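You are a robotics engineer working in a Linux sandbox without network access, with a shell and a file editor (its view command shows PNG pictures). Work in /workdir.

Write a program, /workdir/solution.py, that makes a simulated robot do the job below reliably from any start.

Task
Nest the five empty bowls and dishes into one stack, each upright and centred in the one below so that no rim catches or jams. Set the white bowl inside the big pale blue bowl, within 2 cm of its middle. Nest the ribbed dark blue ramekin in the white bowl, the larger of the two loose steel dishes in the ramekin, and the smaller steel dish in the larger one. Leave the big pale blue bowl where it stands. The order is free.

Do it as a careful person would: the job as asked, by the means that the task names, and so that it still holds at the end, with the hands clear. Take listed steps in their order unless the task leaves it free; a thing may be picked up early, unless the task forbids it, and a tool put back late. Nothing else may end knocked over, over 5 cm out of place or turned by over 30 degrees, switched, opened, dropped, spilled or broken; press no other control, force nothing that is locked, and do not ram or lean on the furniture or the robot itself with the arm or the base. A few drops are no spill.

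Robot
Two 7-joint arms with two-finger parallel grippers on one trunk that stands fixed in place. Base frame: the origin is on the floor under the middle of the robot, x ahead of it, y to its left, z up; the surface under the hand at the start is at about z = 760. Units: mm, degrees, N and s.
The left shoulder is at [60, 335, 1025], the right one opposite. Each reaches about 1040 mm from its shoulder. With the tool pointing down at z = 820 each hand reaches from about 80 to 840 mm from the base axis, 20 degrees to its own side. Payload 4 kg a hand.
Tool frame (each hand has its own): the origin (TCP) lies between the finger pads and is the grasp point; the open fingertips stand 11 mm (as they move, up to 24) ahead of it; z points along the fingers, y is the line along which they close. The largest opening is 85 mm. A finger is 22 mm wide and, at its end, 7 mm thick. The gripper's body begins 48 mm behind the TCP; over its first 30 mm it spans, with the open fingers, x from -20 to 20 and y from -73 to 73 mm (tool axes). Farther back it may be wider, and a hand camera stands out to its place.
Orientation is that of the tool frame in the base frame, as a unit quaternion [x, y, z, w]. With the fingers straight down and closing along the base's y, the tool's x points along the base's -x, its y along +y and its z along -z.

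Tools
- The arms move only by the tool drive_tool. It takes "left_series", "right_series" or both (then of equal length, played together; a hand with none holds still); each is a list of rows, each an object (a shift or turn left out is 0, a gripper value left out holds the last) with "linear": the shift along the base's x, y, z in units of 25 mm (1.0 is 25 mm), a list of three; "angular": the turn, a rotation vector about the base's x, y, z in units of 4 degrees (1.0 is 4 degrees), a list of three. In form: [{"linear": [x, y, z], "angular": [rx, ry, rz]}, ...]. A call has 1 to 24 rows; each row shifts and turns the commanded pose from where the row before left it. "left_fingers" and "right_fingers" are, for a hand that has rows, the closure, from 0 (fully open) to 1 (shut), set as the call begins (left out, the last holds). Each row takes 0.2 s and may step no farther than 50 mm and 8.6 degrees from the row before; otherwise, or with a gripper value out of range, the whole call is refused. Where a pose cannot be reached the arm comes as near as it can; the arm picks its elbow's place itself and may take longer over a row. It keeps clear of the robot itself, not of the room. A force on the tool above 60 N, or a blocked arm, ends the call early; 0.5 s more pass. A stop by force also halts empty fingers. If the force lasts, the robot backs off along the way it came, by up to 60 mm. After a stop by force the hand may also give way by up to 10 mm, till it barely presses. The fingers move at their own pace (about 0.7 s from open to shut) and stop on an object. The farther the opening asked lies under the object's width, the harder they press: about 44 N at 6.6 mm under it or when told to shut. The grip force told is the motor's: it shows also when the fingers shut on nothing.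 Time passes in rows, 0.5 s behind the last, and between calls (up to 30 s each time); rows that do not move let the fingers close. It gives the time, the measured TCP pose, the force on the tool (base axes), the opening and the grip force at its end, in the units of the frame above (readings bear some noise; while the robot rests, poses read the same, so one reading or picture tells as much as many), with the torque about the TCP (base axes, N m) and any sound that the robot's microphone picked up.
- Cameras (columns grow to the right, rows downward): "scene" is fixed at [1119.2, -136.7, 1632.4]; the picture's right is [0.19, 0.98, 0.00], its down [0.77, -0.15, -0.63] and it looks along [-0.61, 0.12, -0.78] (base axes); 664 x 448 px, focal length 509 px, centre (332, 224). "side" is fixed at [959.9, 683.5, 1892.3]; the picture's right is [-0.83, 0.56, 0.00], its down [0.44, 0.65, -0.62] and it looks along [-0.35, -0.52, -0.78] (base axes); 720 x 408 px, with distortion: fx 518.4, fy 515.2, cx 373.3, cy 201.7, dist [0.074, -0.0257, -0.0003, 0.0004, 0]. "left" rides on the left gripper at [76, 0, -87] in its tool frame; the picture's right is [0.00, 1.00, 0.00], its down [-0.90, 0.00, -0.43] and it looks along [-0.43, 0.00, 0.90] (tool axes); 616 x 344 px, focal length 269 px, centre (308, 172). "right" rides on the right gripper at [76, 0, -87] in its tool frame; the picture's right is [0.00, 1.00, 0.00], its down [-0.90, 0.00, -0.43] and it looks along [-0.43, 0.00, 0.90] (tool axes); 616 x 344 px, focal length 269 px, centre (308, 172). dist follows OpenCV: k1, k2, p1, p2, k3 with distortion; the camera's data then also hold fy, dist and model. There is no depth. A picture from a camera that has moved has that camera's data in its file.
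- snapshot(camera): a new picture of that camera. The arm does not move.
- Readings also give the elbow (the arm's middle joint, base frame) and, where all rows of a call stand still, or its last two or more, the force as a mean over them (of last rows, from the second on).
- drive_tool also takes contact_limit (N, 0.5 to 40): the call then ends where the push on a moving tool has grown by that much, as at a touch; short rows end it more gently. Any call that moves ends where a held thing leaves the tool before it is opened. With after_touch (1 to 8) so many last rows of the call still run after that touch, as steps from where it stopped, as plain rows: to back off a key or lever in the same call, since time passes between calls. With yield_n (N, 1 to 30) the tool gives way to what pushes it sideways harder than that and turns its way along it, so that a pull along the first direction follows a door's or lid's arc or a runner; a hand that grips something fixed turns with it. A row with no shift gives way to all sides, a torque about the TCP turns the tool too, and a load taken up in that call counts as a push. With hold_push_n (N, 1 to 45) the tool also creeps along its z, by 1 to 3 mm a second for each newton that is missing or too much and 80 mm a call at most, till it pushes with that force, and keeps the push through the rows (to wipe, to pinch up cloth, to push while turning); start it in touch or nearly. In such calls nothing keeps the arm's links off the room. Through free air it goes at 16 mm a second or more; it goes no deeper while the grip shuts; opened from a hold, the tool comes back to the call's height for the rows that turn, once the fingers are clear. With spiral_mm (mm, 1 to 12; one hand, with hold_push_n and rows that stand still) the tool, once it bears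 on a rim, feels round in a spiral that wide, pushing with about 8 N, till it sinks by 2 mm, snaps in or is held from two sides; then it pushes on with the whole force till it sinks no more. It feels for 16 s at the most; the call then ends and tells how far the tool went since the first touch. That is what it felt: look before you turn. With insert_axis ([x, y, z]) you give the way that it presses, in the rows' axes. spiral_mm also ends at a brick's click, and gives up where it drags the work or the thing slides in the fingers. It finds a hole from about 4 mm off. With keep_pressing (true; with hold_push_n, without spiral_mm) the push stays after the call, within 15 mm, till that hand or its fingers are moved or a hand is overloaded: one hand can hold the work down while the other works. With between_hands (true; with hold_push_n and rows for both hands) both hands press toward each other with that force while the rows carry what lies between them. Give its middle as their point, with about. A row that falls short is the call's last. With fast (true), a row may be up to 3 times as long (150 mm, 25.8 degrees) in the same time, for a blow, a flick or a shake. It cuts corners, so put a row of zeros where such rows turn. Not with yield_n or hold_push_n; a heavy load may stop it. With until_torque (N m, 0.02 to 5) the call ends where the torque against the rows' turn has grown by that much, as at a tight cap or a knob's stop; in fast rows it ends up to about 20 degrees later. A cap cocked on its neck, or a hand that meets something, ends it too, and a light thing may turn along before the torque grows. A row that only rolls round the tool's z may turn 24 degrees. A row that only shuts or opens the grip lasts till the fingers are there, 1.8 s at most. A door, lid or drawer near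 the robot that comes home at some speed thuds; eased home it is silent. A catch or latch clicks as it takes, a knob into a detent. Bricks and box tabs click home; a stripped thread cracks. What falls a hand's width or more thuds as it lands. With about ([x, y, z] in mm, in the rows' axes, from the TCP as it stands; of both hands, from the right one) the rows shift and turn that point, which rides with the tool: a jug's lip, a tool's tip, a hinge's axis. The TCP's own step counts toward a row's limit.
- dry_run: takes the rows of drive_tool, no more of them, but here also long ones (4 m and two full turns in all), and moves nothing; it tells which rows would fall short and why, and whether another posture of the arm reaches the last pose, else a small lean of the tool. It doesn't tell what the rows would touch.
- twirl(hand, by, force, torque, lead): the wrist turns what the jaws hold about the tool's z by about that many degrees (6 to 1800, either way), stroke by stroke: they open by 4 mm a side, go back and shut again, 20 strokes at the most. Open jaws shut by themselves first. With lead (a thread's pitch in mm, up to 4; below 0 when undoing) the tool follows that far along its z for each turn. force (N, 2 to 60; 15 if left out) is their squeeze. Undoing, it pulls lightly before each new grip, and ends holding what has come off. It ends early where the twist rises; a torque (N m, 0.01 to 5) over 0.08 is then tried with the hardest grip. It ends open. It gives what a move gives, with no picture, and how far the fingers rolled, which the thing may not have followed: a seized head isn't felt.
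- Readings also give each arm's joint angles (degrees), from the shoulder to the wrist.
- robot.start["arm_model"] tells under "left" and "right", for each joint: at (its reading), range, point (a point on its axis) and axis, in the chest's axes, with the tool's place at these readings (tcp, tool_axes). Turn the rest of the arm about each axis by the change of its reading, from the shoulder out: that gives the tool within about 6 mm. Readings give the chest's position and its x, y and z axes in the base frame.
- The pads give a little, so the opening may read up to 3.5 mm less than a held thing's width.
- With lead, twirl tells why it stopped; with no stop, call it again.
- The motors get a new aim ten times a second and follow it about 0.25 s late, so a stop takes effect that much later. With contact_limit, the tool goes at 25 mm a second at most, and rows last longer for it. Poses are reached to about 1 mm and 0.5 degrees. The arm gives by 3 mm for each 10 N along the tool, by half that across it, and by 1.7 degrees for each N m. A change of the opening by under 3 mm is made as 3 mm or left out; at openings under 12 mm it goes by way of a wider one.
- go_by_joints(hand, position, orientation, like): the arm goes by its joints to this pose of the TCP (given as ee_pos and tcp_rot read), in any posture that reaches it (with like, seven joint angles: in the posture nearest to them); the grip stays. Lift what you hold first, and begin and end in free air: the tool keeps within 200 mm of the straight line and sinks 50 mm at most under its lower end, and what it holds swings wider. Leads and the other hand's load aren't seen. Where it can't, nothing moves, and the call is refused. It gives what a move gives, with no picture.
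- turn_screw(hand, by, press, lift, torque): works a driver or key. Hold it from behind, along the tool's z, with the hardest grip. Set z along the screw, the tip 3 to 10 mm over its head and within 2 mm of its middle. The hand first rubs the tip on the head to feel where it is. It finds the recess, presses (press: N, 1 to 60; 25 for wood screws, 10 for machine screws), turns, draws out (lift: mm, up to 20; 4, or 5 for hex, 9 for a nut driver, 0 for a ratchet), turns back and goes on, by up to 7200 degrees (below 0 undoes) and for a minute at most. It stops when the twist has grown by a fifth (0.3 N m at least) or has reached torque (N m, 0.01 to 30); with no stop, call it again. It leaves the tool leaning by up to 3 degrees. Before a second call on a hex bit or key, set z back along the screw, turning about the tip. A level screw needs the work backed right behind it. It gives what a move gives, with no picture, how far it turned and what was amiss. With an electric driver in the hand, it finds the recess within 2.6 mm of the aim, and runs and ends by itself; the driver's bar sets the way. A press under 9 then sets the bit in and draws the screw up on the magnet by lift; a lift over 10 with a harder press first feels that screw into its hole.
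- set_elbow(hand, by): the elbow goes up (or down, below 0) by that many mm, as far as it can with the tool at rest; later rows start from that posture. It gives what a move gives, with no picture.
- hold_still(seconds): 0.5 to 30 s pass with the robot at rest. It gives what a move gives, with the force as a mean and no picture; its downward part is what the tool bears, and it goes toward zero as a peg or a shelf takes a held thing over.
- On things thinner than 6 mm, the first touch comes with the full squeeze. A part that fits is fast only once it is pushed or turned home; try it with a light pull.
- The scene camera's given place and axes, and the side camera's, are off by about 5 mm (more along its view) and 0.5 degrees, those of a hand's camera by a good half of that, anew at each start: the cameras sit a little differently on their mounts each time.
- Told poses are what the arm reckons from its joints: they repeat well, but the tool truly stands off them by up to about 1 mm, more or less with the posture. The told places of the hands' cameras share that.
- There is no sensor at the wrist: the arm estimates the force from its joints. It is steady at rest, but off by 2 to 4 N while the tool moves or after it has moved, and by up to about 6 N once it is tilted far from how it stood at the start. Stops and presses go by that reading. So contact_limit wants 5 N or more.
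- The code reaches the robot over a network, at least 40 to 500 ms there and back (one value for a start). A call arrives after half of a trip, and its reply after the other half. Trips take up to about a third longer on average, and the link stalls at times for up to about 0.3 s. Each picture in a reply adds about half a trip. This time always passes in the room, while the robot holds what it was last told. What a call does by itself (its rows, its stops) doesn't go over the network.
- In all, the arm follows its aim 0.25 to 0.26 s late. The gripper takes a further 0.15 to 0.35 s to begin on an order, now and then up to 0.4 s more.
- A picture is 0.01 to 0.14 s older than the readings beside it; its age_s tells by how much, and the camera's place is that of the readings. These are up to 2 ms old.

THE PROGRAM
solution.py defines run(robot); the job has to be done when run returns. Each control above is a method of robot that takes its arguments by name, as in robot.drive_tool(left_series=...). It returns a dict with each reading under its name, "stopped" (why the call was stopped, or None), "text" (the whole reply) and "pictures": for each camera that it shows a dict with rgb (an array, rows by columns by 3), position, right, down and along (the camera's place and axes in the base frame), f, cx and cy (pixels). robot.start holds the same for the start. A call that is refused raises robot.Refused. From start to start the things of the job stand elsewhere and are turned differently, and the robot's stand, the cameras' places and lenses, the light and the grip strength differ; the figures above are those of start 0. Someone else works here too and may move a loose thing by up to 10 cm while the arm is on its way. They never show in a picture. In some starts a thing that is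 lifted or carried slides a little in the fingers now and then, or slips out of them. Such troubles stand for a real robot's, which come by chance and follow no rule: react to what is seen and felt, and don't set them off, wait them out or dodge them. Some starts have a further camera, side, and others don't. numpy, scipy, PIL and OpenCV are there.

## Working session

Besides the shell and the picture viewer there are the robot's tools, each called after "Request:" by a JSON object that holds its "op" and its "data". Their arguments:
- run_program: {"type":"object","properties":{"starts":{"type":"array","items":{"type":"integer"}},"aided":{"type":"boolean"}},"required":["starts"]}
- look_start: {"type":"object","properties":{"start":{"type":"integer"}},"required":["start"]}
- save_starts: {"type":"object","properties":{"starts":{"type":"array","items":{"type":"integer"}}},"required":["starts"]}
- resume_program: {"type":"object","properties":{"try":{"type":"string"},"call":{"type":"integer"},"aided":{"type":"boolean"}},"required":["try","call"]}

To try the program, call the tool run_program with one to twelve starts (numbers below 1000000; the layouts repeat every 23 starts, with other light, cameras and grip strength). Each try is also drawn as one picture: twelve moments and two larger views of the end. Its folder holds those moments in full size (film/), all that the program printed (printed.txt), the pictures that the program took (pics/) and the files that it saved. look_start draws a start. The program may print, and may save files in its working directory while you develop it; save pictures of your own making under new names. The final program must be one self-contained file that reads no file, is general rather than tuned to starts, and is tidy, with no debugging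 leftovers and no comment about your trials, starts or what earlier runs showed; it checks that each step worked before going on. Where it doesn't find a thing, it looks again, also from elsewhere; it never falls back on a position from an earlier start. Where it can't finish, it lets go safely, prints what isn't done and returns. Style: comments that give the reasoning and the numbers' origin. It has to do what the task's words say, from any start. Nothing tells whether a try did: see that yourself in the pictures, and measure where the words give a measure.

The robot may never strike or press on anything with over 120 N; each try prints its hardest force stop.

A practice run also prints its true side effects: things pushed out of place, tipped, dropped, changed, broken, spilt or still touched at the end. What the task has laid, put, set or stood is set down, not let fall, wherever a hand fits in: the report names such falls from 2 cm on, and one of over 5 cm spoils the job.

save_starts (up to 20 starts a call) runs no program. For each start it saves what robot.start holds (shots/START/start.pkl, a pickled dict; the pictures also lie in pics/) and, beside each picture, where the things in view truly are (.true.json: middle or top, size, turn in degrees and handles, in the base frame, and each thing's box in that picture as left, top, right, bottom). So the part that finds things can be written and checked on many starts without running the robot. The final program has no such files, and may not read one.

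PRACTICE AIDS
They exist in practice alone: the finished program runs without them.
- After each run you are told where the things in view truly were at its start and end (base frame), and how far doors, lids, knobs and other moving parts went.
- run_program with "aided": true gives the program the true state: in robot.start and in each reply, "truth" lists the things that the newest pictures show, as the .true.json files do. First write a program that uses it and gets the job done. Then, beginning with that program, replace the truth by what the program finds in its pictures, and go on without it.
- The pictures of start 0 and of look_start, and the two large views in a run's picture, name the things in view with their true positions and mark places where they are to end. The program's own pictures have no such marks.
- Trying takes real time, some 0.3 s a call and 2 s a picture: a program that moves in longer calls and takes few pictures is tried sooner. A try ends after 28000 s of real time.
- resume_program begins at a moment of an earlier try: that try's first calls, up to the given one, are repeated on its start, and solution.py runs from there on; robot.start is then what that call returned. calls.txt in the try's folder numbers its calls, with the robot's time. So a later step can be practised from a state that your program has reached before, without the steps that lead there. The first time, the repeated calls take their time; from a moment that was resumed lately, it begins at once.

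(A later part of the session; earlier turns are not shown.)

```bash
cd /workdir && sed -n 1,420p solution.py
```

```text
"""Nest five bowls and dishes into one stack, from the biggest up.

Every vessel is known by its rim, a circle of known size that is fitted to the
edges in the pictures. The two china pieces are pinched at the wall. No finger
fits between a steel dish and what it goes into, so the dishes are held from
within by spread fingertips, which lets them be set right down.

Units: mm, degrees, N; places are in the base frame.
"""
from collections import Counter
from contextlib import suppress
from dataclasses import dataclass, field, replace
from typing import Callable, NamedTuple

import cv2
import numpy as np
from scipy.spatial.transform import Rotation

TABLE = 760.0  # height of the work surface, from the task
UP = np.array([0.0, 0.0, 1.0])
DOWN = Rotation.from_quat([0, 1, 0, 0])  # fingers straight down
STILL = {"linear": [0, 0, 0]}  # a row that lets time pass


class Setback(Exception):
    """A step didn't work; the text says what was seen or felt."""


def unit(v):
    return v / np.linalg.norm(v, axis=-1, keepdims=True)


def turn(axis, degrees):
    return Rotation.from_euler(axis, degrees, degrees=True)


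def apart(a, b):
    """Level distance between two places."""
    return np.linalg.norm(np.asarray(a)[..., :2] - np.asarray(b)[..., :2], axis=-1)


def tip_ahead(width):
    """How far the fingertips stand ahead of the TCP. They swing on 57 mm links:
    11 mm when open, 24 mm when shut."""
    return np.sqrt(56.8 ** 2 - (width / 2 - 5.4) ** 2) - 32.0


class Pose(NamedTuple):
    position: np.ndarray
    rotation: Rotation

    def raised(self, by):
        return Pose(self.position + by * UP, self.rotation)

    def drawn_back(self, by):
        return Pose(self.position - self.rotation.apply([0, 0, by]), self.rotation)

    def place_of(self, points):
        """Base-frame places of points given in the tool frame."""
        return self.position + self.rotation.apply(points)


def difference(a, b):
    """Distance and angle between two poses."""
    return np.linalg.norm(a.position - b.position), np.degrees((a.rotation * b.rotation.inv()).magnitude())


# ---------------------------------------------------------------- the vessels
# What a rim looks like. The arguments are the slopes, per pixel outward, of log
# brightness and of log(blue / red); ratios don't care about exposure or colour
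# cast. The divisors are the slopes of a faint but clear edge, so 1 means "edge".

def on_wood(light, cool):
    """Grey, white or blue inside, warmer wood outside; brightness goes either way."""
    return -cool / 0.04 + np.minimum(np.abs(light) / 0.15, 0.7)


def white_to_blue(light, cool):
    """The ramekin's white lining meets its blue glaze on top of the rim."""
    return np.minimum(cool / 0.03, 0.5 - light / 0.04)


def white_on_blue(light, cool):
    return -light / 0.05 + cool / 0.06


def bright_in_dark(light, cool):
    """A nested steel dish is ringed by a shaded gap."""
    return -light / 0.07


def on_anything(light, cool):
    """A lip is lit from above, so outward it gets darker or the tint changes; where it
    gets brighter, that is the lip's inner edge."""
    return np.hypot(np.minimum(light, 0) / 0.06, cool / 0.04)


@dataclass(frozen=True)
class Vessel:
    name: str
    radius: float  # of the edge that is seen, measured in close pictures
    height: float
    seat: float  # how high its foot stands over that of the vessel below, by touch
    alone: Callable  # how its rim looks on the table,
    nested: Callable  # on top of the stack,
    held: Callable  # and in the hand, against any background
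    off_centre: float = 0.0  # the most that still counts as centred
    wall: tuple = None  # china: radius of the wall's middle at the rim, its flare, pinch depth
    spread: float = None  # steel: opening at which the fingertips meet the wall from within


BIG = Vessel("big pale blue bowl", 78.0, 56.0, 0.0, on_wood, on_wood, on_anything)
WHITE = Vessel("white bowl", 52.0, 46.0, 7.0, on_wood, white_on_blue, on_anything, 14.0, wall=(50.0, 17.0, 16.0))
RAMEKIN = Vessel("ramekin", 42.9, 46.0, 26.0, white_to_blue, white_to_blue, white_to_blue, 7.0,
                 wall=(41.5, 4.0, 18.0))
LARGE = Vessel("larger steel dish", 33.7, 21.0, 7.3, on_wood, bright_in_dark, on_anything, 7.0, spread=44.0)
SMALL = Vessel("smaller steel dish", 27.8, 17.0, 4.2, on_wood, bright_in_dark, on_anything, 6.0, spread=32.0)
STACK = (BIG, WHITE, RAMEKIN, LARGE, SMALL)


@dataclass
class Rim:
    """A circle in space. A step is [shift x, y, z, tilt about x, y] in its own frame."""
    centre: np.ndarray
    radius: float
    frame: np.ndarray = field(default_factory=lambda: np.eye(3))
    support: float = 0.0  # the share of it, where in view, that lies on an edge
    look: Callable = None  # the kind of edge that it was found by

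    @property
    def axis(self):
        return self.frame[:, 2]

    @property
    def tilt(self):
        return np.degrees(np.arccos(min(self.axis[2], 1.0)))

    def _stepped(self, steps):
        tilts = Rotation.from_rotvec(np.c_[steps[:, 3:5], np.zeros(len(steps))], degrees=True)
        return self.centre + steps[:, :3] @ self.frame.T, self.frame @ tilts.as_matrix()

    def moved(self, step):
        centres, frames = self._stepped(np.array([step], float))
        return replace(self, centre=centres[0], frame=frames[0])

    def spun(self, degrees):
        return replace(self, frame=self.frame @ turn("z", degrees).as_matrix())

    def points(self, count, steps=np.zeros((1, 5)), grow=0.0):
        """Points round the circle, one set for each step."""
        centres, frames = self._stepped(steps)
        angles = np.arange(count) * 2 * np.pi / count
        flat = (self.radius + grow) * np.c_[np.cos(angles), np.sin(angles), np.zeros(count)]
        return centres[:, None] + flat @ frames.transpose(0, 2, 1)


def standing(vessel, place):
    """The rim of a vessel that stands on the table."""
    return Rim(np.array([place[0], place[1], TABLE + vessel.height]), vessel.radius)


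def nested_in(vessel, below):
    """The rim of a vessel that sits level and centred in the rim below."""
    level = STACK.index(vessel)
    height = TABLE + sum(v.seat for v in STACK[:level + 1]) + vessel.height
    depth = max(below.centre[2] - height, 0.0)
    return Rim(np.r_[(below.centre - depth * below.axis)[:2], height], vessel.radius)


# --------------------------------------------------------------------- seeing

class View:
    """One picture, with its camera and its colour slopes."""

    def __init__(self, picture, mount=np.zeros(3)):
        self.origin = np.array(picture["position"], float)
        self.axes = np.array([picture[k] for k in ("right", "down", "along")], float)
        self.focal = np.array([picture["f"], picture.get("fy", picture["f"])])
        self.middle = np.array([picture["cx"], picture["cy"]]) - 0.5  # pixel centres lie at halves
        self.dist = picture.get("dist")
        self.mount = mount  # how far the camera is off its told place, in its own axes
        # The blur and the floor of 15 keep the grain of dark parts from making edges.
        log = np.log(cv2.GaussianBlur(picture["rgb"].astype(np.float32), (0, 0), 0.8) + 15)
        light, cool = log.mean(axis=2), log[..., 2] - log[..., 0]
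        self.colour = np.dstack([light, cool, log[..., 1] - light])
        self.slopes = np.dstack([cv2.Sobel(c, -1, dx, 1 - dx, scale=1 / 8)
                                 for c in (light, cool) for dx in (1, 0)])
        self.free = np.zeros(light.shape, np.uint8)
        self.free[3:-3, 3:-3] = 1

    def hide(self, points):
        """Leave out the part of the picture that a body with these corners covers."""
        hull = cv2.convexHull(self.project(np.reshape(points, (-1, 3))).astype(np.int32))
        cv2.fillConvexPoly(self.free, hull, 0)
        cv2.polylines(self.free, [hull], True, 0, 5)

    def hide_fingers(self, tool, width):
        # Pad, its back, inner and outer link; each end is (half width, y from, y to, z).
        y, tip = width / 2 - 1, tip_ahead(width)
        parts = (((12, y, y + 10, tip + 1), (12, y, y + 10, tip - 39)),
                 ((8, y, y + 15, tip - 6), (8, y, y + 18, tip - 39)),
                 ((19, y, y + 16, tip - 41), (19, 6, 28, -62)),
                 ((13, y + 12, y + 36, tip - 46), (13, 50, 70, -75)))
        for side in (-1, 1):
            for part in parts:
                self.hide(tool.place_of([(sign * x, side * y, z) for x, *ys, z in part
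                                         for sign in (-1, 1) for y in ys]))

    def project(self, points):
        local = (points - self.origin) @ self.axes.T - self.mount
        xy = np.clip(local[..., :2] / np.maximum(local[..., 2:], 1.0), -9, 9)
        if self.dist is not None:
            k1, k2, p1, p2, k3 = self.dist
            r2 = np.minimum((xy * xy).sum(-1, keepdims=True), 1.0)  # the model ends at the corners
            skew = p2 * xy[..., :1] + p1 * xy[..., 1:]
            xy = xy * (1 + r2 * (k1 + r2 * (k2 + r2 * k3)) + 2 * skew) + r2 * [p2, p1]
        return xy * self.focal + self.middle

    @staticmethod
    def sample(image, pixels):
        rows = pixels.astype(np.float32)
        return np.concatenate([cv2.remap(image, rows[i:i + 30000], None, cv2.INTER_LINEAR)  # remap's row limit
                               for i in range(0, len(rows), 30000)])

    def outline(self, points):
        """Pixels of closed curves, and the way out of the curve at each."""
        pixels = self.project(points)
        along = np.roll(pixels, -1, axis=-2) - np.roll(pixels, 1, axis=-2)
        across = unit(np.stack([along[..., 1], -along[..., 0]], axis=-1) + 1e-9)
        outward = (across * (pixels - pixels.mean(axis=-2, keepdims=True))).sum(axis=(-1, -2), keepdims=True)
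        return pixels, across * np.sign(outward)

    def edge(self, pixels, outward, look):
        """How much like the rim each pixel looks, and whether it is in view. A slope
        along the curve counts against it: that is print, grain or clutter."""
        light_x, light_y, cool_x, cool_y = np.moveaxis(self.sample(self.slopes, pixels), -1, 0)
        x, y = outward[..., 0], outward[..., 1]
        strength = look(light_x * x + light_y * y, cool_x * x + cool_y * y)
        crosswise = np.hypot((light_x * y - light_y * x) / 0.1, (cool_x * y - cool_y * x) / 0.04)
        free = self.sample(self.free, pixels) > 0
        return np.maximum(strength - crosswise, 0) * free, free


# Grain and clutter give a rim a support of 0.3 or so; a true one, seen close, 0.5 to 1.
FOUND = 0.45
FAINT = 0.35  # enough where the rim is known to be near, as in the hand
HINT = 0.25  # enough to be worth a closer look
LEAST_SEEN = 0.4  # a rim that shows less than this share of itself is marked down


def rate(rim, steps, views, look, count=32):
    """Score from 0 to 1 of the rim at each of these steps."""
    scores = []
    for first in range(0, len(steps), 10000):
        points = rim.points(count, steps[first:first + 10000])
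        edges = [view.edge(*view.outline(points), look) for view in views]
        total = sum(np.tanh(strength).sum(-1) for strength, _ in edges)
        seen = sum(free.sum(-1) for _, free in edges)
        scores.append(total / np.maximum(seen, LEAST_SEEN * count * len(views)))
    return np.concatenate(scores)


def refine(rim, step, views, look, slack):
    """Pull the rim from this step onto the nearest edges by least squares, in a window
    that shrinks from 3 pixels to 1. slack is how large each part of a step is likely to be."""
    count, offsets = 90, np.arange(-8, 8.1, 0.5)
    slack = np.maximum(slack, 1e-3)
    for window in np.geomspace(3.0, 0.9, 7):
        rows, gaps, hits, seen = [np.diag(1 / slack)], [-step / slack], 0.0, 0
        for view in views:
            pixels, outward = view.outline(rim.points(count, step[None])[0])
            strength, free = view.edge(pixels[:, None] + offsets[:, None] * outward[:, None], outward[:, None], look)
            free = free[:, np.abs(offsets) <= 2].all(axis=1)
            before, here, after = strength[:, :-2], strength[:, 1:-1], strength[:, 2:]
            bend = np.maximum(2 * here - before - after, 1e-6)
            where = offsets[1:-1] + 0.25 * np.clip((after - before) / bend, -1, 1)  # top of a parabola
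            peak = (here > before) & (here >= after) & free[:, None]
            vote = peak * np.tanh(here) ** 2 * np.exp(-0.5 * (where / window) ** 2)
            weight, gap = vote.max(axis=1), where[np.arange(count), vote.argmax(axis=1)]
            nudged = view.project(rim.points(count, step + 0.1 * np.eye(5)))
            slope = ((nudged - pixels) * outward).sum(-1).T / 0.1
            trust = np.sqrt(weight) / 2.0  # neighbours err alike, so each counts as 2 pixels of noise
            rows.append(slope * trust[:, None])
            gaps.append(gap * trust)
            hits, seen = hits + weight.sum(), seen + free.sum()
        step = step + np.linalg.lstsq(np.vstack(rows), np.concatenate(gaps), rcond=None)[0]
    return replace(rim.moved(step), support=hits / max(seen, LEAST_SEEN * count * len(views)), look=look)


def find(rim, views, look, scope, slack=None):
    """The best fitting rim within scope (a step, either way) of this one."""
    scope = np.array(scope, float)
    basin = np.array([1.5, 1.5, 4.0, 6.0, 6.0])  # a guess this near already meets the edges
    random = np.random.default_rng(0)
    count = int(np.clip(3 * np.prod(np.maximum(scope / basin, 1)), 600, 200000))
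    steps = random.uniform(-1, 1, (count, 5)) * scope
    for keep, share in ((max(count // 400, 12), 1.0), (8, 0.4)):
        best = steps[np.argsort(-rate(rim, steps, views, look))[:keep]]
        jitter = random.uniform(-1, 1, (40, *best.shape)) * np.minimum(basin, scope) * share
        steps = np.vstack([best, (best + jitter).reshape(-1, 5)])
    best = steps[rate(rim, steps, views, look).argmax()]
    return refine(rim, best, views, look, scope if slack is None else slack)


def camera_offset(rim, views, look):
    """How far a hand's camera is off its told place (some 3 mm, more along its view).
    That error turns with the hand while the rim stays, at its known height, so
    pictures from three sides tell it. None if the rim isn't seen in them all."""
    seen = [find(rim, [view], look, (15, 15, 15, 0, 0)) for view in views]
    if min(one.support for one in seen) < FOUND:
        return None
    terms = np.vstack([np.c_[np.eye(3, 2), -view.axes.T] for view in views])
    misses = np.concatenate([one.centre - rim.centre for one in seen])
    return np.linalg.lstsq(terms, misses, rcond=None)[0][2:]


def likely_places(vessel, views):
    """Places within reach where the vessel may stand, the likeliest first, from far views."""
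    pitch = 4.0  # two pixels of the fixed cameras
    xs, ys = np.arange(350, 1080, pitch), np.arange(-720, 720, pitch)
    grid = np.stack(np.meshgrid(xs, ys, indexing="ij"), axis=-1).reshape(-1, 2)
    steps = np.c_[grid, np.zeros((len(grid), 3))]
    rim = standing(vessel, (0, 0))
    inner, outer = rim.points(8, steps, -0.45 * rim.radius), rim.points(8, steps, 14)
    total, seen = np.zeros((2, len(xs), len(ys)))
    leeway = np.ones((5, 5), np.uint8)  # the cameras disagree by some 8 mm
    for view in views:
        inside = view.project(inner)
        shown = (view.sample(view.free, inside) > 0).mean(axis=1) > 0.7
        cooler = (np.median(view.sample(view.colour, inside)[..., 1], axis=1)
                  - np.percentile(view.sample(view.colour, view.project(outer))[..., 1], 40, axis=1))
        score = np.clip(cooler / 0.15, 0, 1) * shown  # all five are less red than wood within
        tried = score > 0.2
        score[~tried] = 0
        if tried.any():
            score[tried] *= rate(rim, steps[tried], [view], vessel.alone)
        score = score.reshape(total.shape)
        total += cv2.dilate(score, leeway) + 0.1 * score
        seen += cv2.dilate(shown.reshape(total.shape).astype(np.uint8), leeway)
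    mean = (total / (seen + 0.5)).ravel()
    places = []
    for _ in range(6):
        places.append(grid[mean.argmax()])
        mean[apart(grid, places[-1]) < 50] = -1
    return places


def clutter(views, spots, radius):
    """For each spot, how far the colours round it stray from those of the bare table."""
    discs = np.hstack([Rim(TABLE * UP, r).points(16, np.c_[spots, np.zeros((len(spots), 3))])
                       for r in np.linspace(8, radius, 5)])
    total, seen = np.zeros((2, len(spots)))
    for view in views:
        pixels = view.project(discs)
        shown = (view.sample(view.free, pixels) > 0).all(axis=1)
        if shown.any():
            tints = view.sample(view.colour, pixels)[..., 1:]
            stray = np.linalg.norm((tints - np.median(tints[shown], axis=(0, 1))) * [1, 2], axis=-1)
            total += np.percentile(stray, 95, axis=1) * shown
            seen += shown
    return np.where(seen > 0, total / np.maximum(seen, 1), 1.0)


# ------------------------------------------------------------------- the arms

class Arm:
    REACH = 724.0  # shoulder to wrist; the links make 735, and a straight arm is ill to steer
    FARTHEST = 980.0  # level distance at which a hand that leans 60 degrees still gets to the table
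    WRIST = 309.5  # wrist to TCP, from the arm model
    CAMERA = np.array([76.0, 0.0, -87.0])  # in the tool frame
    PLAIN = [-40, 15, -15, 95, 5, 70, 0]  # joints at rest: elbow up and a little out, wrist bent down

    def __init__(self, robot, side, readings):
        self.robot, self.side, self.readings = robot, side, readings
        self.shoulder = np.array([60.0, 335.0 if side == "left" else -335.0, 1025.0])
        model = robot.start["arm_model"][side]
        self.roll_sign = -np.sign(np.dot(model["axis"][6], model["tool_axes"][2]))
        self.rest = np.array([400.0, 1.5 * self.shoulder[1], 1020.0])  # off the table, at its own side
        self.mount = None  # the camera's offset, once it has been measured
        self.stuck = False  # its last move fell short

    def read(self, name):
        return self.readings[f"{self.side}_{name}"]

    @property
    def pose(self):
        return Pose(np.array(self.read("ee_pos"), float), Rotation.from_quat(self.read("tcp_rot")))

    def bearing(self, position):
        return np.degrees(np.arctan2(*(position - self.shoulder)[1::-1]))

    def stretch(self, pose):
        return np.linalg.norm(pose.drawn_back(self.WRIST).position - self.shoulder)

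    def roll_and_lean(self, pose):
        """Split the tool's turn into its lean (a rotation vector) and its roll. At a
        roll of 0 or 360 the camera's side faces the shoulder, and there the last
        joint has its stop, so rolls are kept between and never taken the short way."""
        lean = Rotation.align_vectors([pose.rotation.apply([0, 0, 1])], [-UP])[0]
        x, y, _ = (lean.inv() * pose.rotation).apply([-1, 0, 0])
        return (np.degrees(np.arctan2(y, x)) - self.bearing(pose.position)) % 360, lean.as_rotvec()

    def posed(self, position, roll, lean=(0, 0, 0)):
        return Pose(position, Rotation.from_rotvec(lean) * turn("z", roll + self.bearing(position)) * DOWN)

    @property
    def roll(self):
        """The roll now; near the stop, the last joint tells which side of it the hand is on."""
        by_joint = 180 + self.roll_sign * self.read("joint angles")[6]
        return by_joint + (self.roll_and_lean(self.pose)[0] - by_joint + 180) % 360 - 180

    def _call(self, control, **arguments):
        try:
            reply = control(**arguments)
        except self.robot.Refused as refusal:
            raise Setback(f"a move of the {self.side} arm was refused: {refusal}") from None
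        self.readings.update(reply)
        if reply["stopped"]:
            raise Setback(reply["stopped"])
```

View /workdir/v/a.png

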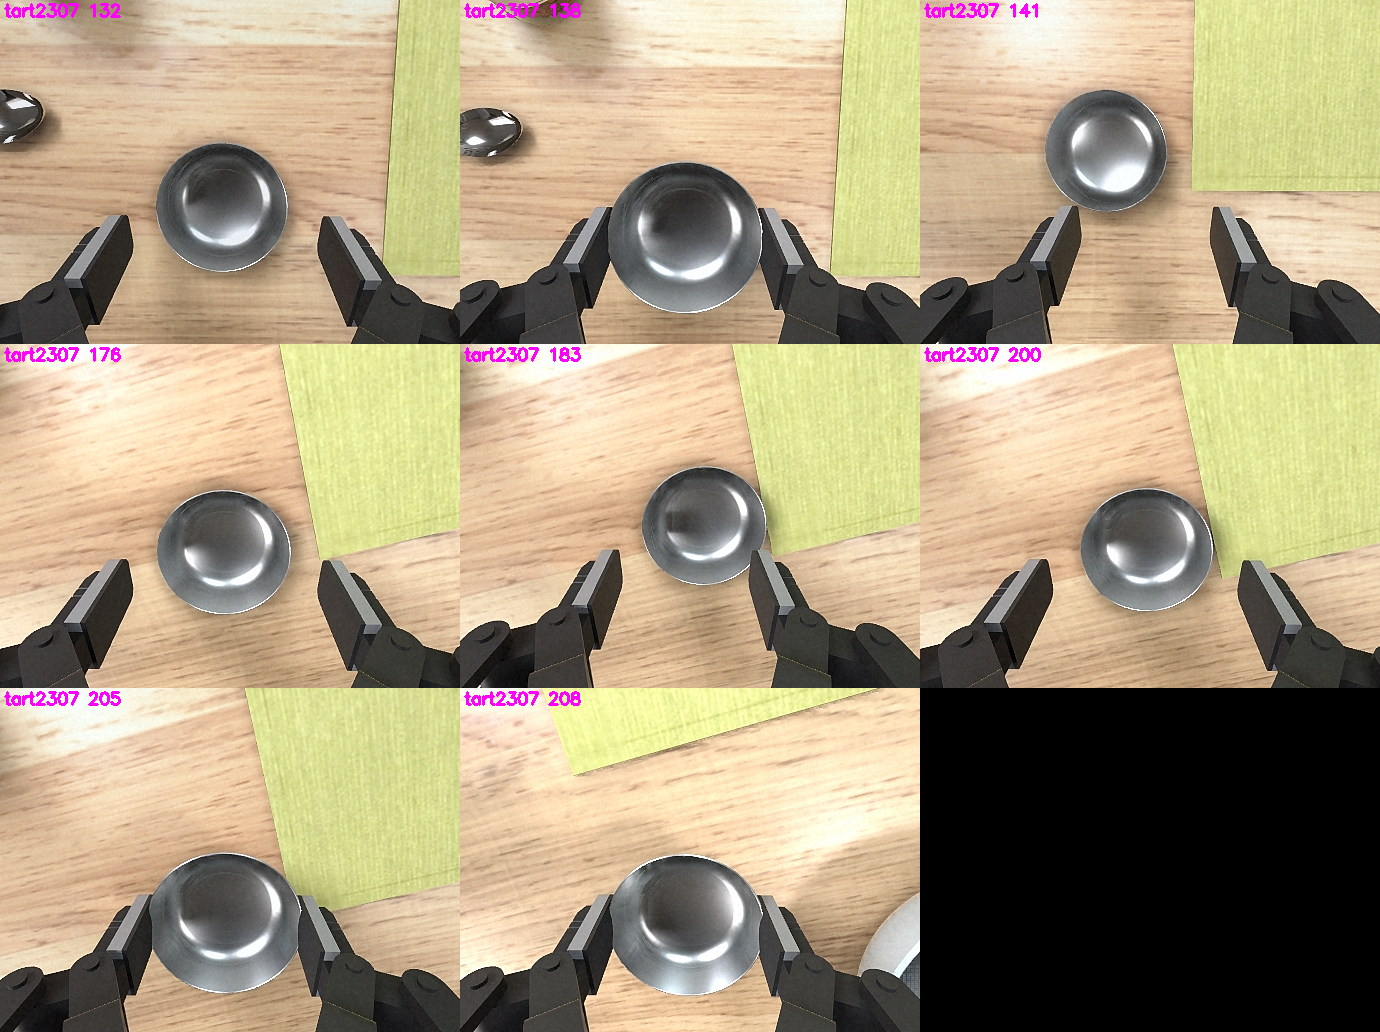

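```bash
cd /workdir && sed -n 420,760p solution.py
```

```text
    def _drive(self, rows, width=None, **options):
        if width is not None:
            options[f"{self.side}_fingers"] = float(1 - width / 85)
        for first in range(0, len(rows), 24):
            self._call(self.robot.drive_tool, **{f"{self.side}_series": rows[first:first + 24]}, **options)

    def go(self, *goals, speed=200.0, width=None, **options):
        """Move through these poses, easing in and out. Raises if stopped or short."""
        last = self.pose
        corners = [np.r_[last.position, self.roll, self.roll_and_lean(last)[1]]]
        corners += [np.r_[goal.position, np.hstack(self.roll_and_lean(goal))] for goal in goals]
        keys = np.vstack([corners[0]] + [np.linspace(a, b, 13)[1:] for a, b in zip(corners, corners[1:])])
        poses = [self.posed(key[:3], key[3], key[4:]) for key in keys]
        # How many rows each stretch of the way takes: a row lasts 0.2 s and may turn 8.6 degrees.
        lengths = np.array([difference(a, b) for a, b in zip(poses, poses[1:])]) / [0.2 * speed, 7.5]
        marks = np.r_[0, np.cumsum(lengths.max(axis=1) + 1e-4)]
        paces = np.r_[0.4, np.ones(max(int(np.ceil(marks[-1] - 0.8)), 0)), 0.4]
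        rows = []
        for mark in np.cumsum(paces) / paces.sum() * marks[-1]:
            key = np.array([np.interp(mark, marks, column) for column in keys.T])
            pose = self.posed(key[:3], key[3], key[4:])
            twist = (pose.rotation * last.rotation.inv()).as_rotvec(degrees=True)
            rows.append({"linear": ((pose.position - last.position) / 25).tolist(), "angular": (twist / 4).tolist()})
            last = pose
        self._drive(rows + [STILL], width, **options)
        miss, askew = difference(self.pose, last)
        self.stuck = miss > 8 or askew > 5
        if self.stuck:
            raise Setback(f"the {self.side} arm stopped {miss:.0f} mm and {askew:.0f} degrees short of its aim")

    def settle(self, goal):
        """Work off the millimetre by which a move misses."""
        for _ in range(3):
            if np.linalg.norm(self.pose.position - goal.position) > 0.5:
                self.go(goal)

    def step_down(self, by):
        """One short step; gives the upward force at rest after it."""
        self._drive([{"linear": [0, 0, -by / 25]}, STILL, STILL])
        return self.read("contact_force")[2]

    def set_fingers(self, width):
        self._drive([STILL] * 4, width)
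        if abs(self.read("width") - width) > 3 and self.read("grip_force") < 10:  # they began late
            self._drive([STILL] * 4)

    def grips_something(self):
        """The motor's force also shows when the fingers are shut on nothing."""
        return self.read("grip_force") > 8 and self.read("width") > 2

    def rise(self, height):
        """Go up to this height, drawing the hand in if the arm is too short for it."""
        goal = self.pose.raised(max(height - self.pose.position[2], 0.0))
        inward = unit((self.shoulder - goal.position) * [1, 1, 0])
        self.go(Pose(goal.position + 1.2 * max(self.stretch(goal) - self.REACH - 4, 0) * inward, goal.rotation))

    def untwist(self):
        """A hand that leans far can take the wrist through straight and out the other way,
        where its stops lie elsewhere; so too the shoulder. Then, or when stuck, go back to
        the plain posture."""
        _, shoulder, _, _, swivel, wrist, _ = self.read("joint angles")
        if self.stuck or shoulder < 0 or wrist < 0 or abs(swivel) > 110:
            with suppress(Setback):
                self.rise(self.rest[2])  # a move by joints may sink 50 mm
            goal = self.posed(self.rest, 180)
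            self._call(self.robot.go_by_joints, hand=self.side, position=goal.position.tolist(),
                       orientation=goal.rotation.as_quat().tolist(), like=self.PLAIN)
            self.stuck = False

    def park(self):
        self.untwist()
        if np.linalg.norm(self.pose.position - self.rest) > 20:
            self.go(self.posed(self.rest, np.clip(self.roll, 70, 290)))

    def view(self):
        view = View(self.robot.snapshot(camera=self.side)["pictures"][self.side],
                    np.zeros(3) if self.mount is None else self.mount)
        view.hide_fingers(self.pose, self.read("width"))
        return view

    def look(self, point, count, distance=195.0):
        """Pictures of a point from several sides. The camera stands 16 degrees off the
        vertical, which shows a bowl whole and above the fingers. Where that is out of
        reach, the hand leans about the point toward the shoulder."""
        offset = distance * np.array([np.sin(np.radians(16)), 0, -np.cos(np.radians(16))]) - self.CAMERA
        level = unit(np.cross(point - self.shoulder, UP))

        def viewpoint(roll):
            for lean in range(0, 61, 3):
                rotation = self.posed(point, roll, np.radians(lean) * level).rotation
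                pose = Pose(point + rotation.apply(offset), rotation)
                if self.stretch(pose) <= self.REACH - 10:
                    break
            return pose

        rolls = {1: [np.clip(self.roll, 110, 250)], 2: [115, 245], 3: [70, 180, 290]}[count]
        views = []
        for roll in rolls if self.roll < 180 else rolls[::-1]:
            self.go(viewpoint(roll))
            views.append(self.view())
        return views


# ------------------------------------------------------------------ the grips

@dataclass
class Grip:
    """How a vessel is held: the tool's pose in the frame of its rim, and the openings."""
    kind: str
    offset: np.ndarray
    rotation: Rotation
    ready: float  # opening on the way in
    holding: float
    loose: float  # opening to let go
    cost: float = 0.0

    def tool(self, rim):
        return Pose(rim.centre + rim.frame @ self.offset, Rotation.from_matrix(rim.frame) * self.rotation)

    def rim(self, tool, vessel):
        frame = (tool.rotation * self.rotation.inv()).as_matrix()
        return Rim(tool.position - frame @ self.offset, vessel.radius, frame)

    def as_seen(self, tool, rim):
        return replace(self, offset=rim.frame.T @ (tool.position - rim.centre),
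                       rotation=Rotation.from_matrix(rim.frame.T) * tool.rotation)


# How far a held rim may stray in each kind of grip, and how far it is likely to. Flat pads
# let it slide along them and turn about the closing line; spread tips keep it centred.
PLAY = {"pinch": ((8, 2, 9, 3, 12), (4, 1.5, 5, 1.5, 5)),
        "across": ((6, 2, 5, 3, 12), (3, 0.5, 3, 1.5, 5)),
        "within": ((3, 2, 3, 4, 8), (0.5, 0.5, 1.5, 2, 3))}


def grips(vessel, into_stack):
    """The ways to hold a vessel. The fingers close along the rim's y; a pitch about
    that line leaves the pads flat on the wall and lengthens the reach."""
    if vessel.wall:
        radius, flare, depth = vessel.wall
        for side in (1, -1):
            for pitch in (0, 10, 20, 30):
                # Leaning with the wall's flare keeps the vessel level.
                rotation = DOWN * turn("x", side * flare) * turn("y", pitch)
                offset = np.array([0, side * radius, 0]) + rotation.apply([0, 0, depth - tip_ahead(5)])
                # The wall is 4 to 7 mm thick; opened past 12 mm, the outer finger meets the big bowl.
                yield Grip("pinch", offset, rotation, 26, 0, 12, cost=pitch)
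        return
    # Only the last 6.5 mm of a finger are bare pad, and the link behind it would push
    # the dish off, so the tips go in 5 mm. Opened 6 mm further, their springs hold it.
    # The links stand 15 mm outside the pads: at an opening of 14 they can't wedge in a dish.
    yield Grip("within", (tip_ahead(vessel.spread) - 5.0) * UP, DOWN, vessel.spread - 14, vessel.spread + 6, 14)
    if not into_stack:
        # Across the outside, to fetch a far dish; the tips stay 5 mm over the table.
        width = 2 * vessel.radius
        for pitch in range(10, 61, 10):
            rotation = DOWN * turn("y", pitch)
            lowest = tip_ahead(width) * np.cos(np.radians(pitch)) + 11 * np.sin(np.radians(pitch))
            offset = rotation.apply([0, 0, (vessel.height - 5 - lowest) / np.cos(np.radians(pitch))])
            yield Grip("across", offset, rotation, min(width + 18, 85), width - 5, width + 12, cost=40 + 2 * pitch)


def clearance(tool, width, rims):
    """The least gap between the hand, as balls, and the walls below these rims."""
    y, tip = width / 2, tip_ahead(width)
    # (x, y, z, radius) in the tool frame: pad, finger and links, then camera, body and wrist.
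    half = np.array([(0, y + 3, tip - 5, 7), (0, y + 7, tip - 14, 8), (0, y + 8, tip - 28, 9),
                     (0, y + 28, tip - 52, 12), (0, 60, -70, 18), (76, 25, -87, 25),
                     (0, 15, -75, 35), (0, 0, -125, 48), (0, 0, -180, 50), (0, 0, -240, 55)])
    balls = np.vstack([half, half * [1, -1, 1, 1]])
    places = tool.place_of(balls[:, :3])
    return min([(np.hypot(apart(places, rim.centre) - rim.radius, np.maximum(places[:, 2] - rim.centre[2], 0))
                 - balls[:, 3]).min() for rim in rims], default=np.inf)


BRUSHING = 200.0  # the cost of a side on which the hand may touch a vessel; it outweighs the rest


def best_spin(arm, grip, rim, lift, obstacles, roll, tip=0.0):
    """The vessels are round, so the hand may come from any side. Gives the cost of the
    best side (inf if none is in reach, also at this lift) and the rim spun to it, and
    tipped that much about the closing line."""
    best = (np.inf, rim)
    rise = 0.6 * rim.radius * np.sin(np.radians(tip))  # tipped, it stands on the edge of its foot
    for spin in range(0, 360, 15):
        spun = rim.spun(spin).moved([0, 0, rise, 0, tip])
        tool = grip.tool(spun)
        stretch = max(arm.stretch(tool), arm.stretch(tool.raised(lift)))
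        if stretch > arm.REACH:
            continue
        rolled = arm.roll_and_lean(tool)[0]
        if not 50 <= rolled <= 310:  # the elbow's swing moves the joint's stop by some 20 degrees
            continue
        gap = clearance(tool, grip.ready, obstacles)
        # Room round the hand counts most, then a bent arm, then a short roll. A hand that leans
        # back toward the robot also keeps its body off the things further in on the table.
        cost = (BRUSHING * (gap < 0) + 3 * max(15 - gap, 0) + 5 * tip + 0.3 * max(stretch - 660, 0)
                + 0.03 * abs(rolled - roll) + 20 * tool.rotation.apply([0, 0, -1])[0])
        best = min(best, (cost, spun), key=lambda option: option[0])
    return best


# -------------------------------------------------------------------- the job

CARRY = 36.0  # a carried foot clears dishes and flat clutter (21 mm) by 15 mm, and has no far fall
OVER = 13.0  # gap kept over the rims of taller vessels
MOST_GOES = 8  # for one vessel: two if it has to be fetched nearer first, the rest for setbacks


class Job:
    def __init__(self, robot):
        self.robot = robot
        readings = dict(robot.start)
        self.arms = [Arm(robot, side, readings) for side in ("left", "right")]
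        self.rims = {}  # where each vessel was last seen
        self.nested = [BIG]  # the stack so far, as checked
        self.table = []  # places where vessels have stood, so surely table
        self.misses = Counter()  # lifts that came up empty
        self.load = None  # (arm, vessel, grip, where it was picked up) while something is held

    # ---- finding things

    def fixed_views(self):
        return [View(self.robot.snapshot(camera=name)["pictures"][name])
                for name in self.robot.start["pictures"] if name not in ("left", "right")]

    def ranked_places(self, vessel, views, taken):
        return [place for place in likely_places(vessel, views)
                if all(apart(place, rim.centre) > rim.radius + 0.5 * vessel.radius for rim in taken)
                and any(apart(place, arm.shoulder) < Arm.FARTHEST for arm in self.arms)]

    def survey(self):
        """Rough places of all five; the ramekin's blue and the big bowl's size are the
        surest signs, so these two choose first."""
        views = {name: View(picture) for name, picture in self.robot.start["pictures"].items()}
        for arm in self.arms:
            views[arm.side].hide_fingers(arm.pose, arm.read("width"))
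        for vessel in (BIG, RAMEKIN, WHITE, SMALL, LARGE):
            places = self.ranked_places(vessel, views.values(), self.rims.values())
            # With no sign of it, the looking begins straight ahead.
            self.rims[vessel] = standing(vessel, places[0] if places else (600, 0))

    def use(self, arm):
        """Ready this arm; the other would be in its way."""
        for other in self.arms:
            if other is not arm:
                other.park()
        arm.untwist()
        return arm

    def nearest_arm(self, place):
        return self.use(min(self.arms, key=lambda arm: apart(arm.shoulder, place)))

    def spot_on_table(self, arm, vessel, place, count):
        """Look for the vessel round a place; it may have been moved by 10 cm. Gives the
        rim and centred close pictures of it, or None."""
        rim = standing(vessel, place)
        doubt = 12 if arm.mount is None else 0  # how far the camera may be off along its view
        rim = find(rim, arm.look(rim.centre, 1, distance=290), vessel.alone, (135, 135, doubt, 0, 0))
        if rim.support < HINT or apart(rim.centre, arm.shoulder) > Arm.FARTHEST:
            return None
        rim = standing(vessel, rim.centre)
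        views = arm.look(rim.centre, count)
        if arm.mount is None:
            arm.mount = camera_offset(rim, views, vessel.alone)
            if arm.mount is None:
                return None
            for view in views:
                view.mount = arm.mount
        upright = find(rim, views, vessel.alone, (12, 12, 0, 0, 0))
        if upright.support > FOUND:
            return upright, views
        # After a fall it may lean on another. A level ring found this way is some other thing's.
        leaning = find(rim.moved([0, 0, 6, 0, 0]), views, vessel.held, (20, 20, 10, 35, 35))
        return (leaning, views) if leaning.support > FOUND + 0.1 and leaning.tilt > 5 else None

    def search(self, vessel):
        """It isn't where it was: look over the table, first with the fixed cameras,
        then also with the hands' from above, and try the likely places."""
        for arm in self.arms:
            arm.park()
        views, tried = self.fixed_views(), []
        for sweep in (False, True):
            if sweep:
                for y in (420, 140, -140, -420):
                    views += self.nearest_arm((0, y)).look(np.array([640.0, y, TABLE]), 2, distance=400)
            taken = [self.rims[BIG]] if vessel is not BIG else []
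            for place in self.ranked_places(vessel, views, taken)[:3]:
                if all(apart(place, earlier) > 40 for earlier in tried):
                    tried.append(place)
                    found = self.spot_on_table(self.nearest_arm(place), vessel, place, 3)
                    if found:
                        self.rims[vessel] = found[0]
                        return
        raise Setback(f"the {vessel.name} wasn't found")

    def note(self, vessel, rim):
        """Keep a vessel's new place; the stack goes with the big bowl."""
        if vessel is BIG:
            for inner in self.nested[1:]:
                shift = rim.centre - self.rims[BIG].centre
                self.rims[inner] = replace(self.rims[inner], centre=self.rims[inner].centre + shift)
        self.rims[vessel] = rim
        if abs(rim.centre[2] - TABLE - vessel.height) < 2:
            self.table.append(rim.centre[:2])

    def locate(self, arm, vessel, count=2):
        """Measure a vessel that stands on the table; gives the close pictures."""
        count = 3 if arm.mount is None else count
        found = self.spot_on_table(self.use(arm), vessel, self.rims[vessel].centre, count)
        if not found:
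            self.search(vessel)
            raise Setback(f"the {vessel.name} wasn't where it had been")
        self.note(vessel, found[0])
        return found[1]

    def in_stack(self, vessel, views):
        """Measure a vessel on top of the stack; gives whether it is there. It is sought in its
        seat, then riding high and askew there or where it left the hand. The stack is full
        of rings, so the wider searches need more support."""
        seat = self.seat(vessel)
        searches = [(seat, (12, 12, 4, 8, 8), FOUND + 0.03)]
        for x, y, _ in (seat.centre, self.rims[vessel].centre):
            perched = Rim(np.array([x, y, seat.centre[2] + 12]), vessel.radius)
            searches.append((perched, (45, 45, 24, 35, 35), FOUND + 0.1))
        for guess, scope, least in searches:
            rim = find(guess, views, vessel.nested, scope)
            if rim.support > least:
                self.rims[vessel] = rim
                return True
        return False

    def inspect(self, arm):
        """Measure the stack with this arm's camera; if its top has gone, that step is open again."""
        views = self.locate(arm, BIG, 3)
        top = self.nested[-1]
        if top is not BIG and not self.in_stack(top, views):
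            self.nested.pop()
            raise Setback(f"the {top.name} isn't seen in the stack any more")
```

```bash
cd /workdir && sed -n 760,1060p solution.py
```

```text
    def fault(self, vessel):
        """What is wrong with the way a vessel sits in the one below, or None. The pictures
        tell its height to 2 mm; caught on a rim, it is higher or askew by far more."""
        rim, seat = self.rims[vessel], self.seat(vessel)
        off, high = apart(rim.centre, seat.centre), rim.centre[2] - seat.centre[2]
        if off > vessel.off_centre or rim.tilt > 6 or abs(high) > 4:
            return f"the {vessel.name} sits {off:.0f} mm off centre, {high:.0f} mm high, {rim.tilt:.0f} degrees askew"
        return None

    # ---- planning

    def others(self, vessel):
        return [rim for other, rim in self.rims.items() if other is not vessel]

    def obstacles(self, vessel, place):
        """Rims that the hand has to keep off there; those that the place is centred in
        are the same from all sides, and the grips are made to fit them."""
        return [rim for rim in self.others(vessel) if apart(rim.centre, place.centre) > 5]

    def lift_for(self, vessel, rim):
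        """How far a vessel has to rise from this place to travel."""
        near = [other.centre[2] + OVER for other in self.others(vessel)
                if apart(other.centre, rim.centre) < other.radius + vessel.radius + 25]
        return max(near + [TABLE + CARRY]) + vessel.height - rim.centre[2]

    def placing(self, arm, vessel, grip, goal):
        """The cost of setting a vessel down there, and the goal spun for it. Spread tips take
        a dish only upright, but may then tip it, and each degree gains 5 mm of reach. That is
        planned only where no upright hand gets to: its wrist's height costs it 30 mm."""
        far = all(apart(goal.centre, other.shoulder) > Arm.REACH - 30 for other in self.arms)
        for tip in (0, 3, 6, 9) if grip.kind == "within" and (far or self.load) else (0,):
            cost, spun = best_spin(arm, grip, goal, self.lift_for(vessel, goal), self.obstacles(vessel, goal),
                                   arm.roll if self.load else 180.0, tip)
            if cost < np.inf:
                break
        return cost, spun

    def plan(self, arm, vessel, source, goal, into_stack):
        """The cheapest grip for this move, as (cost, grip, source rim spun for it)."""
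        options = [(np.inf, None, source)]
        for grip in grips(vessel, into_stack):
            taking, spun = best_spin(arm, grip, source, self.lift_for(vessel, source),
                                     self.obstacles(vessel, source), 180.0)
            if taking < np.inf:
                options.append((grip.cost + taking + self.placing(arm, vessel, grip, goal)[0], grip, spun))
        return min(options, key=lambda option: option[0])

    def seat(self, vessel):
        """Where the vessel's rim belongs in the stack."""
        return nested_in(vessel, self.rims[STACK[STACK.index(vessel) - 1]])

    def direct(self, vessel, source):
        """The cost of taking a vessel from there into the stack, and the arm for it."""
        return min(((self.plan(arm, vessel, source, self.seat(vessel), True)[0], arm) for arm in self.arms),
                   key=lambda option: option[0])

    def halfway_spot(self, arm, vessel):
        """A bare spot that this arm can bring the vessel to, and from which it can go
        into the stack. The table is convex, so it runs between places where vessels stood."""
        seat = self.seat(vessel)
        corners = np.array(self.table + [rim.centre[:2] for rim in self.rims.values()], np.float32)
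        hull = cv2.convexHull(corners)
        spots = np.array([(x, y) for x in np.arange(400, 900, 15.0) for y in np.arange(-500, 500, 15.0)
                          if cv2.pointPolygonTest(hull, (x, y), True) > -10]).reshape(-1, 2)
        gaps = np.min([apart(spots, rim.centre) - rim.radius - vessel.radius for rim in self.rims.values()], axis=0)
        spots, gaps = spots[gaps > 28], gaps[gaps > 28]
        finishers = [other for other in self.arms
                     if any(self.placing(other, vessel, grip, seat)[0] < np.inf for grip in grips(vessel, True))]
        if len(spots) and finishers:
            for other in self.arms:
                other.park()  # out of the fixed cameras' way
            # Beyond 670 mm from its shoulder, an upright hand is near the end of its reach.
            strain = {other: np.maximum(apart(spots, other.shoulder) - 670, 0) for other in self.arms}
            costs = (400 * clutter(self.fixed_views(), spots, vessel.radius + 20) + np.maximum(55 - gaps, 0)
                     + 0.05 * apart(spots, self.rims[vessel].centre)
                     + strain[arm] + 3 * np.min([strain[other] for other in finishers], axis=0))
            for spot in spots[np.argsort(costs)[:40]]:
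                rim = standing(vessel, spot)
                fetching = self.plan(arm, vessel, self.rims[vessel], rim, False)[0]
                if max(fetching, self.direct(vessel, rim)[0]) < BRUSHING:
                    return rim
        raise Setback(f"no arm can take the {vessel.name} to the stack")

    # ---- handling

    def pick_up(self, arm, vessel, grip, source):
        """Grip the vessel, lift it to travelling height and see that it came along."""
        entry = 32.0 if grip.kind == "pinch" else 24.0  # leaves the tips some 15 mm over the rim
        outside = grip.tool(source).drawn_back(entry)
        high = outside.raised(45)
        arm.go(*([high] if arm.stretch(high) < arm.REACH + 6 else []), outside, speed=120, width=grip.ready)
        # A last look, since it may have been moved while the hand came.
        seen = find(source, [arm.view()], source.look, (5, 5, 0, 0, 0))
        if seen.support < FAINT or apart(seen.centre, source.centre) > 4:
            raise Setback(f"the {vessel.name} has been moved")
        # Spread tips hold in a band of only 2.5 mm, so after a miss another depth is tried.
        tool = grip.tool(source).raised((0, 1.5, -1.0)[self.misses[vessel] % 3])
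        arm.go(tool, speed=20, contact_limit=8)
        arm.settle(tool)
        self.load = (arm, vessel, grip, source)
        arm.set_fingers(grip.holding)
        self.misses[vessel] += 1
        arm.go(tool.raised(self.lift_for(vessel, source)), speed=40)
        self.check_hold()
        self.misses[vessel] -= 1
        slid = self.load[2].offset[2] - grip.offset[2]
        if grip.kind == "pinch" and slid > 8:
            raise Setback(f"the {vessel.name} has slid {slid:.0f} mm in the fingers")

    def may_hold(self):
        """Spread fingers don't feel their load; shut ones do."""
        arm, _, grip, _ = self.load
        return grip.kind == "within" or arm.grips_something()

    def check_hold(self):
        """See that the vessel is still held and how it lies in the hand now."""
        arm, vessel, grip, source = self.load
        view = arm.view()
        expected = grip.rim(arm.pose, vessel)
        rim = find(expected, [view], vessel.held, *PLAY[grip.kind])
        if rim.support < FOUND + 0.1 and arm.grips_something():  # it may hang by its very edge
            hanging = find(expected.moved([0, 0, -10, 0, 0]), [view], vessel.held, (10, 6, 14, 22, 25))
            rim = hanging if hanging.support > max(rim.support + 0.1, FOUND) else rim
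        if rim.support < FAINT or not self.may_hold():
            raise Setback(f"the {vessel.name} isn't seen in the fingers")
        self.load = (arm, vessel, grip.as_seen(arm.pose, rim), source)
        view.hide(np.vstack([rim.points(24, grow=3), rim.points(24, np.array([[0, 0, -vessel.height, 0, 0]]), -5)]))
        return view

    def way_to(self, goal):
        """The load's way till it hangs over the goal: low, rising only near taller
        vessels. Gives its rims along the way and the goal's, spun as the hand will set it."""
        arm, vessel, grip, _ = self.load
        cost, goal = self.placing(arm, vessel, grip, goal)
        if cost == np.inf:
            raise Setback(f"the place for the {vessel.name} is out of reach")
        start = grip.rim(arm.pose, vessel)
        spins = [np.degrees(np.arctan2(rim.frame[1, 0], rim.frame[0, 0])) for rim in (start, goal)]
        rolled = arm.roll_and_lean(grip.tool(goal))[0] - arm.roll
        spin = rolled + (spins[1] - spins[0] - rolled + 180) % 360 - 180  # the way the wrist can go
        shares = np.linspace(0, 1, int(apart(start.centre, goal.centre) / 10 + abs(spin) / 30) + 2)
        way = [Rim(start.centre + share * (goal.centre - start.centre), vessel.radius)
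               .spun(spins[0] + share * spin).moved([0, 0, 0, 0, goal.tilt]) for share in shares]
        for rim in way:
            rim.centre[2] += self.lift_for(vessel, rim)
            while clearance(grip.tool(rim), grip.holding, self.others(vessel)) < 8:
                rim.centre[2] += 4
        centres = np.array([rim.centre for rim in way])
        for rim in way:  # ramps of two up for one along, in place of steps
            rim.centre[2] = max(centres[:, 2] - 2 * apart(centres, rim.centre))
        return way, goal

    def carry_over(self, goal):
        """Carry the load to above the goal; gives the goal, spun. A load that has slid
        would catch on a rim, so the hold is checked again before the first climb."""
        arm = self.load[0]
        way, spun = self.way_to(goal)
        level = next((i for i, rim in enumerate(way) if rim.centre[2] > way[0].centre[2] + 1), 0)
        if level > 3:
            arm.go(*map(self.load[2].tool, way[:level]), speed=90)
            self.check_hold()
            way, spun = self.way_to(goal)
        arm.go(*map(self.load[2].tool, way), speed=90)
        return spun

    def set_down(self, goal):
        """Lower the load till it is borne, let go and draw the hand back."""
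        arm, vessel, grip, _ = self.load
        tool = grip.tool(goal)
        above = Pose(np.r_[tool.position[:2], arm.pose.position[2]], tool.rotation)
        arm.go(above)
        arm.go(tool.raised(3.5), speed=15, contact_limit=8)
        arm.settle(tool.raised(3.5))
        # At rest the force is steady to 0.5 N, and the arm takes 3 N for a millimetre.
        free = arm.step_down(1.0)
        for _ in range(9):
            force = arm.step_down(1.0)
            if force > free + 2.0:
                break
            free = min(free, force)
        if grip.kind == "within":
            arm.step_down(-3.5)  # closing tips reach 3 mm further, and would drag the dish aside
        self.let_go()
        self.rims[vessel] = goal

    def let_go(self):
        arm, _, grip, _ = self.load
        arm.set_fingers(grip.loose)
        self.load = None
        arm.go(arm.pose.drawn_back(30), speed=40)
        arm.rise(arm.pose.position[2] + 35)

    def follow_stack(self, view):
        """With the load overhead, see by the big bowl's rim whether the stack has been moved."""
        rim = find(self.rims[BIG], [view], BIG.alone, (5, 5, 0, 0, 0))
        if rim.support < FOUND or apart(rim.centre, self.rims[BIG].centre) > 3:
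            rim = find(self.rims[BIG], [view], BIG.alone, (120, 120, 0, 0, 0))
            if rim.support < FOUND:
                raise Setback("the big bowl isn't seen under the hand")
            self.note(BIG, rim)
            return True
        return False

    def move(self, arm, vessel, goal=None):
        """Take a vessel to a spot on the table, or else into the stack."""
        self.use(arm)
        _, grip, source = self.plan(arm, vessel, self.rims[vessel], goal or self.seat(vessel), goal is None)
        if grip is None:
            raise Setback(f"the {vessel.name} is out of the {arm.side} arm's reach")
        self.pick_up(arm, vessel, grip, source)
        for _ in range(3):
            spun = self.carry_over(goal or self.seat(vessel))
            view = self.check_hold()
            if goal or not self.follow_stack(view):
                return self.set_down(spun)
        raise Setback("the stack keeps being moved")

    def put_back(self):
        """Bring what is still held back to where it came from."""
        arm, vessel, grip, source = self.load
        source = replace(source, frame=np.eye(3))
        hanging = grip.rim(arm.pose, vessel)
        self.rims[vessel] = standing(vessel, hanging.centre)  # where to look, should it be gone
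        with suppress(Setback):
            arm.rise(arm.pose.position[2] + self.lift_for(vessel, hanging))
            self.check_hold()
            self.set_down(self.carry_over(source))
        if self.load and self.may_hold():
            # Not seen, but perhaps held: open 15 mm over its old place, or at a touch before that.
            with suppress(Setback):
                way, spun = self.way_to(source)
                arm.go(*map(self.load[2].tool, way), speed=60)
                arm.go(self.load[2].tool(spun).raised(15), speed=10, contact_limit=6)
        if self.load:
            self.let_go()

    def recover(self):
        """After a setback: empty the hand and bring both up."""
        with suppress(Setback):
            if self.load:
                self.put_back()
        for arm in self.arms:
            with suppress(Setback):
                if arm.pose.position[2] < 890:
                    arm.rise(900)

    def nest(self, vessel):
        """One go at getting a vessel into the stack. Gives True once it is seen to sit well."""
        if apart(self.rims[vessel].centre, self.rims[BIG].centre) > BIG.radius + vessel.radius:
            cost, arm = self.direct(vessel, self.rims[vessel])
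            if cost == np.inf:
                arm = self.nearest_arm(self.rims[vessel].centre)
                if arm.mount is None:
                    self.inspect(arm)
                self.locate(arm, vessel)
                if self.direct(vessel, self.rims[vessel])[0] == np.inf:
                    self.move(arm, vessel, self.halfway_spot(arm, vessel))
                return False
            self.inspect(arm)
            self.locate(arm, vessel)
        else:
            # It came down in or by the stack: unless it sits well, take it up and set it anew.
            arm = self.nearest_arm(self.rims[BIG].centre)
            if not self.in_stack(vessel, self.locate(arm, BIG, 3)):
                self.locate(arm, vessel)
            elif not self.fault(vessel):
                return True
        self.move(arm, vessel)
        if not self.in_stack(vessel, self.locate(arm, BIG, 3)):
            raise Setback(f"the {vessel.name} isn't seen in the stack")
        if self.fault(vessel):
            raise Setback(self.fault(vessel))
        return True

    def work(self):
        """Nest the vessels one by one, each only once the one below is seen to sit well."""
        self.survey()
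        goes = Counter()
        while len(self.nested) < len(STACK):
            vessel = STACK[len(self.nested)]
            goes[vessel] += 1
            if goes[vessel] > MOST_GOES:
                return
            try:
                if self.nest(vessel):
                    print(f"The {vessel.name} sits in the {self.nested[-1].name}.")
                    self.nested.append(vessel)
            except Setback as setback:
                print(f"Setback with the {vessel.name}: {setback}.")
                self.recover()


def run(robot):
    job = Job(robot)
    job.work()
    for arm in job.arms:
        with suppress(Setback):
            arm.park()
    left = [vessel.name for vessel in STACK if vessel not in job.nested]
    print("Not nested: " + ", ".join(left) + "." if left else "All five are nested.")
```

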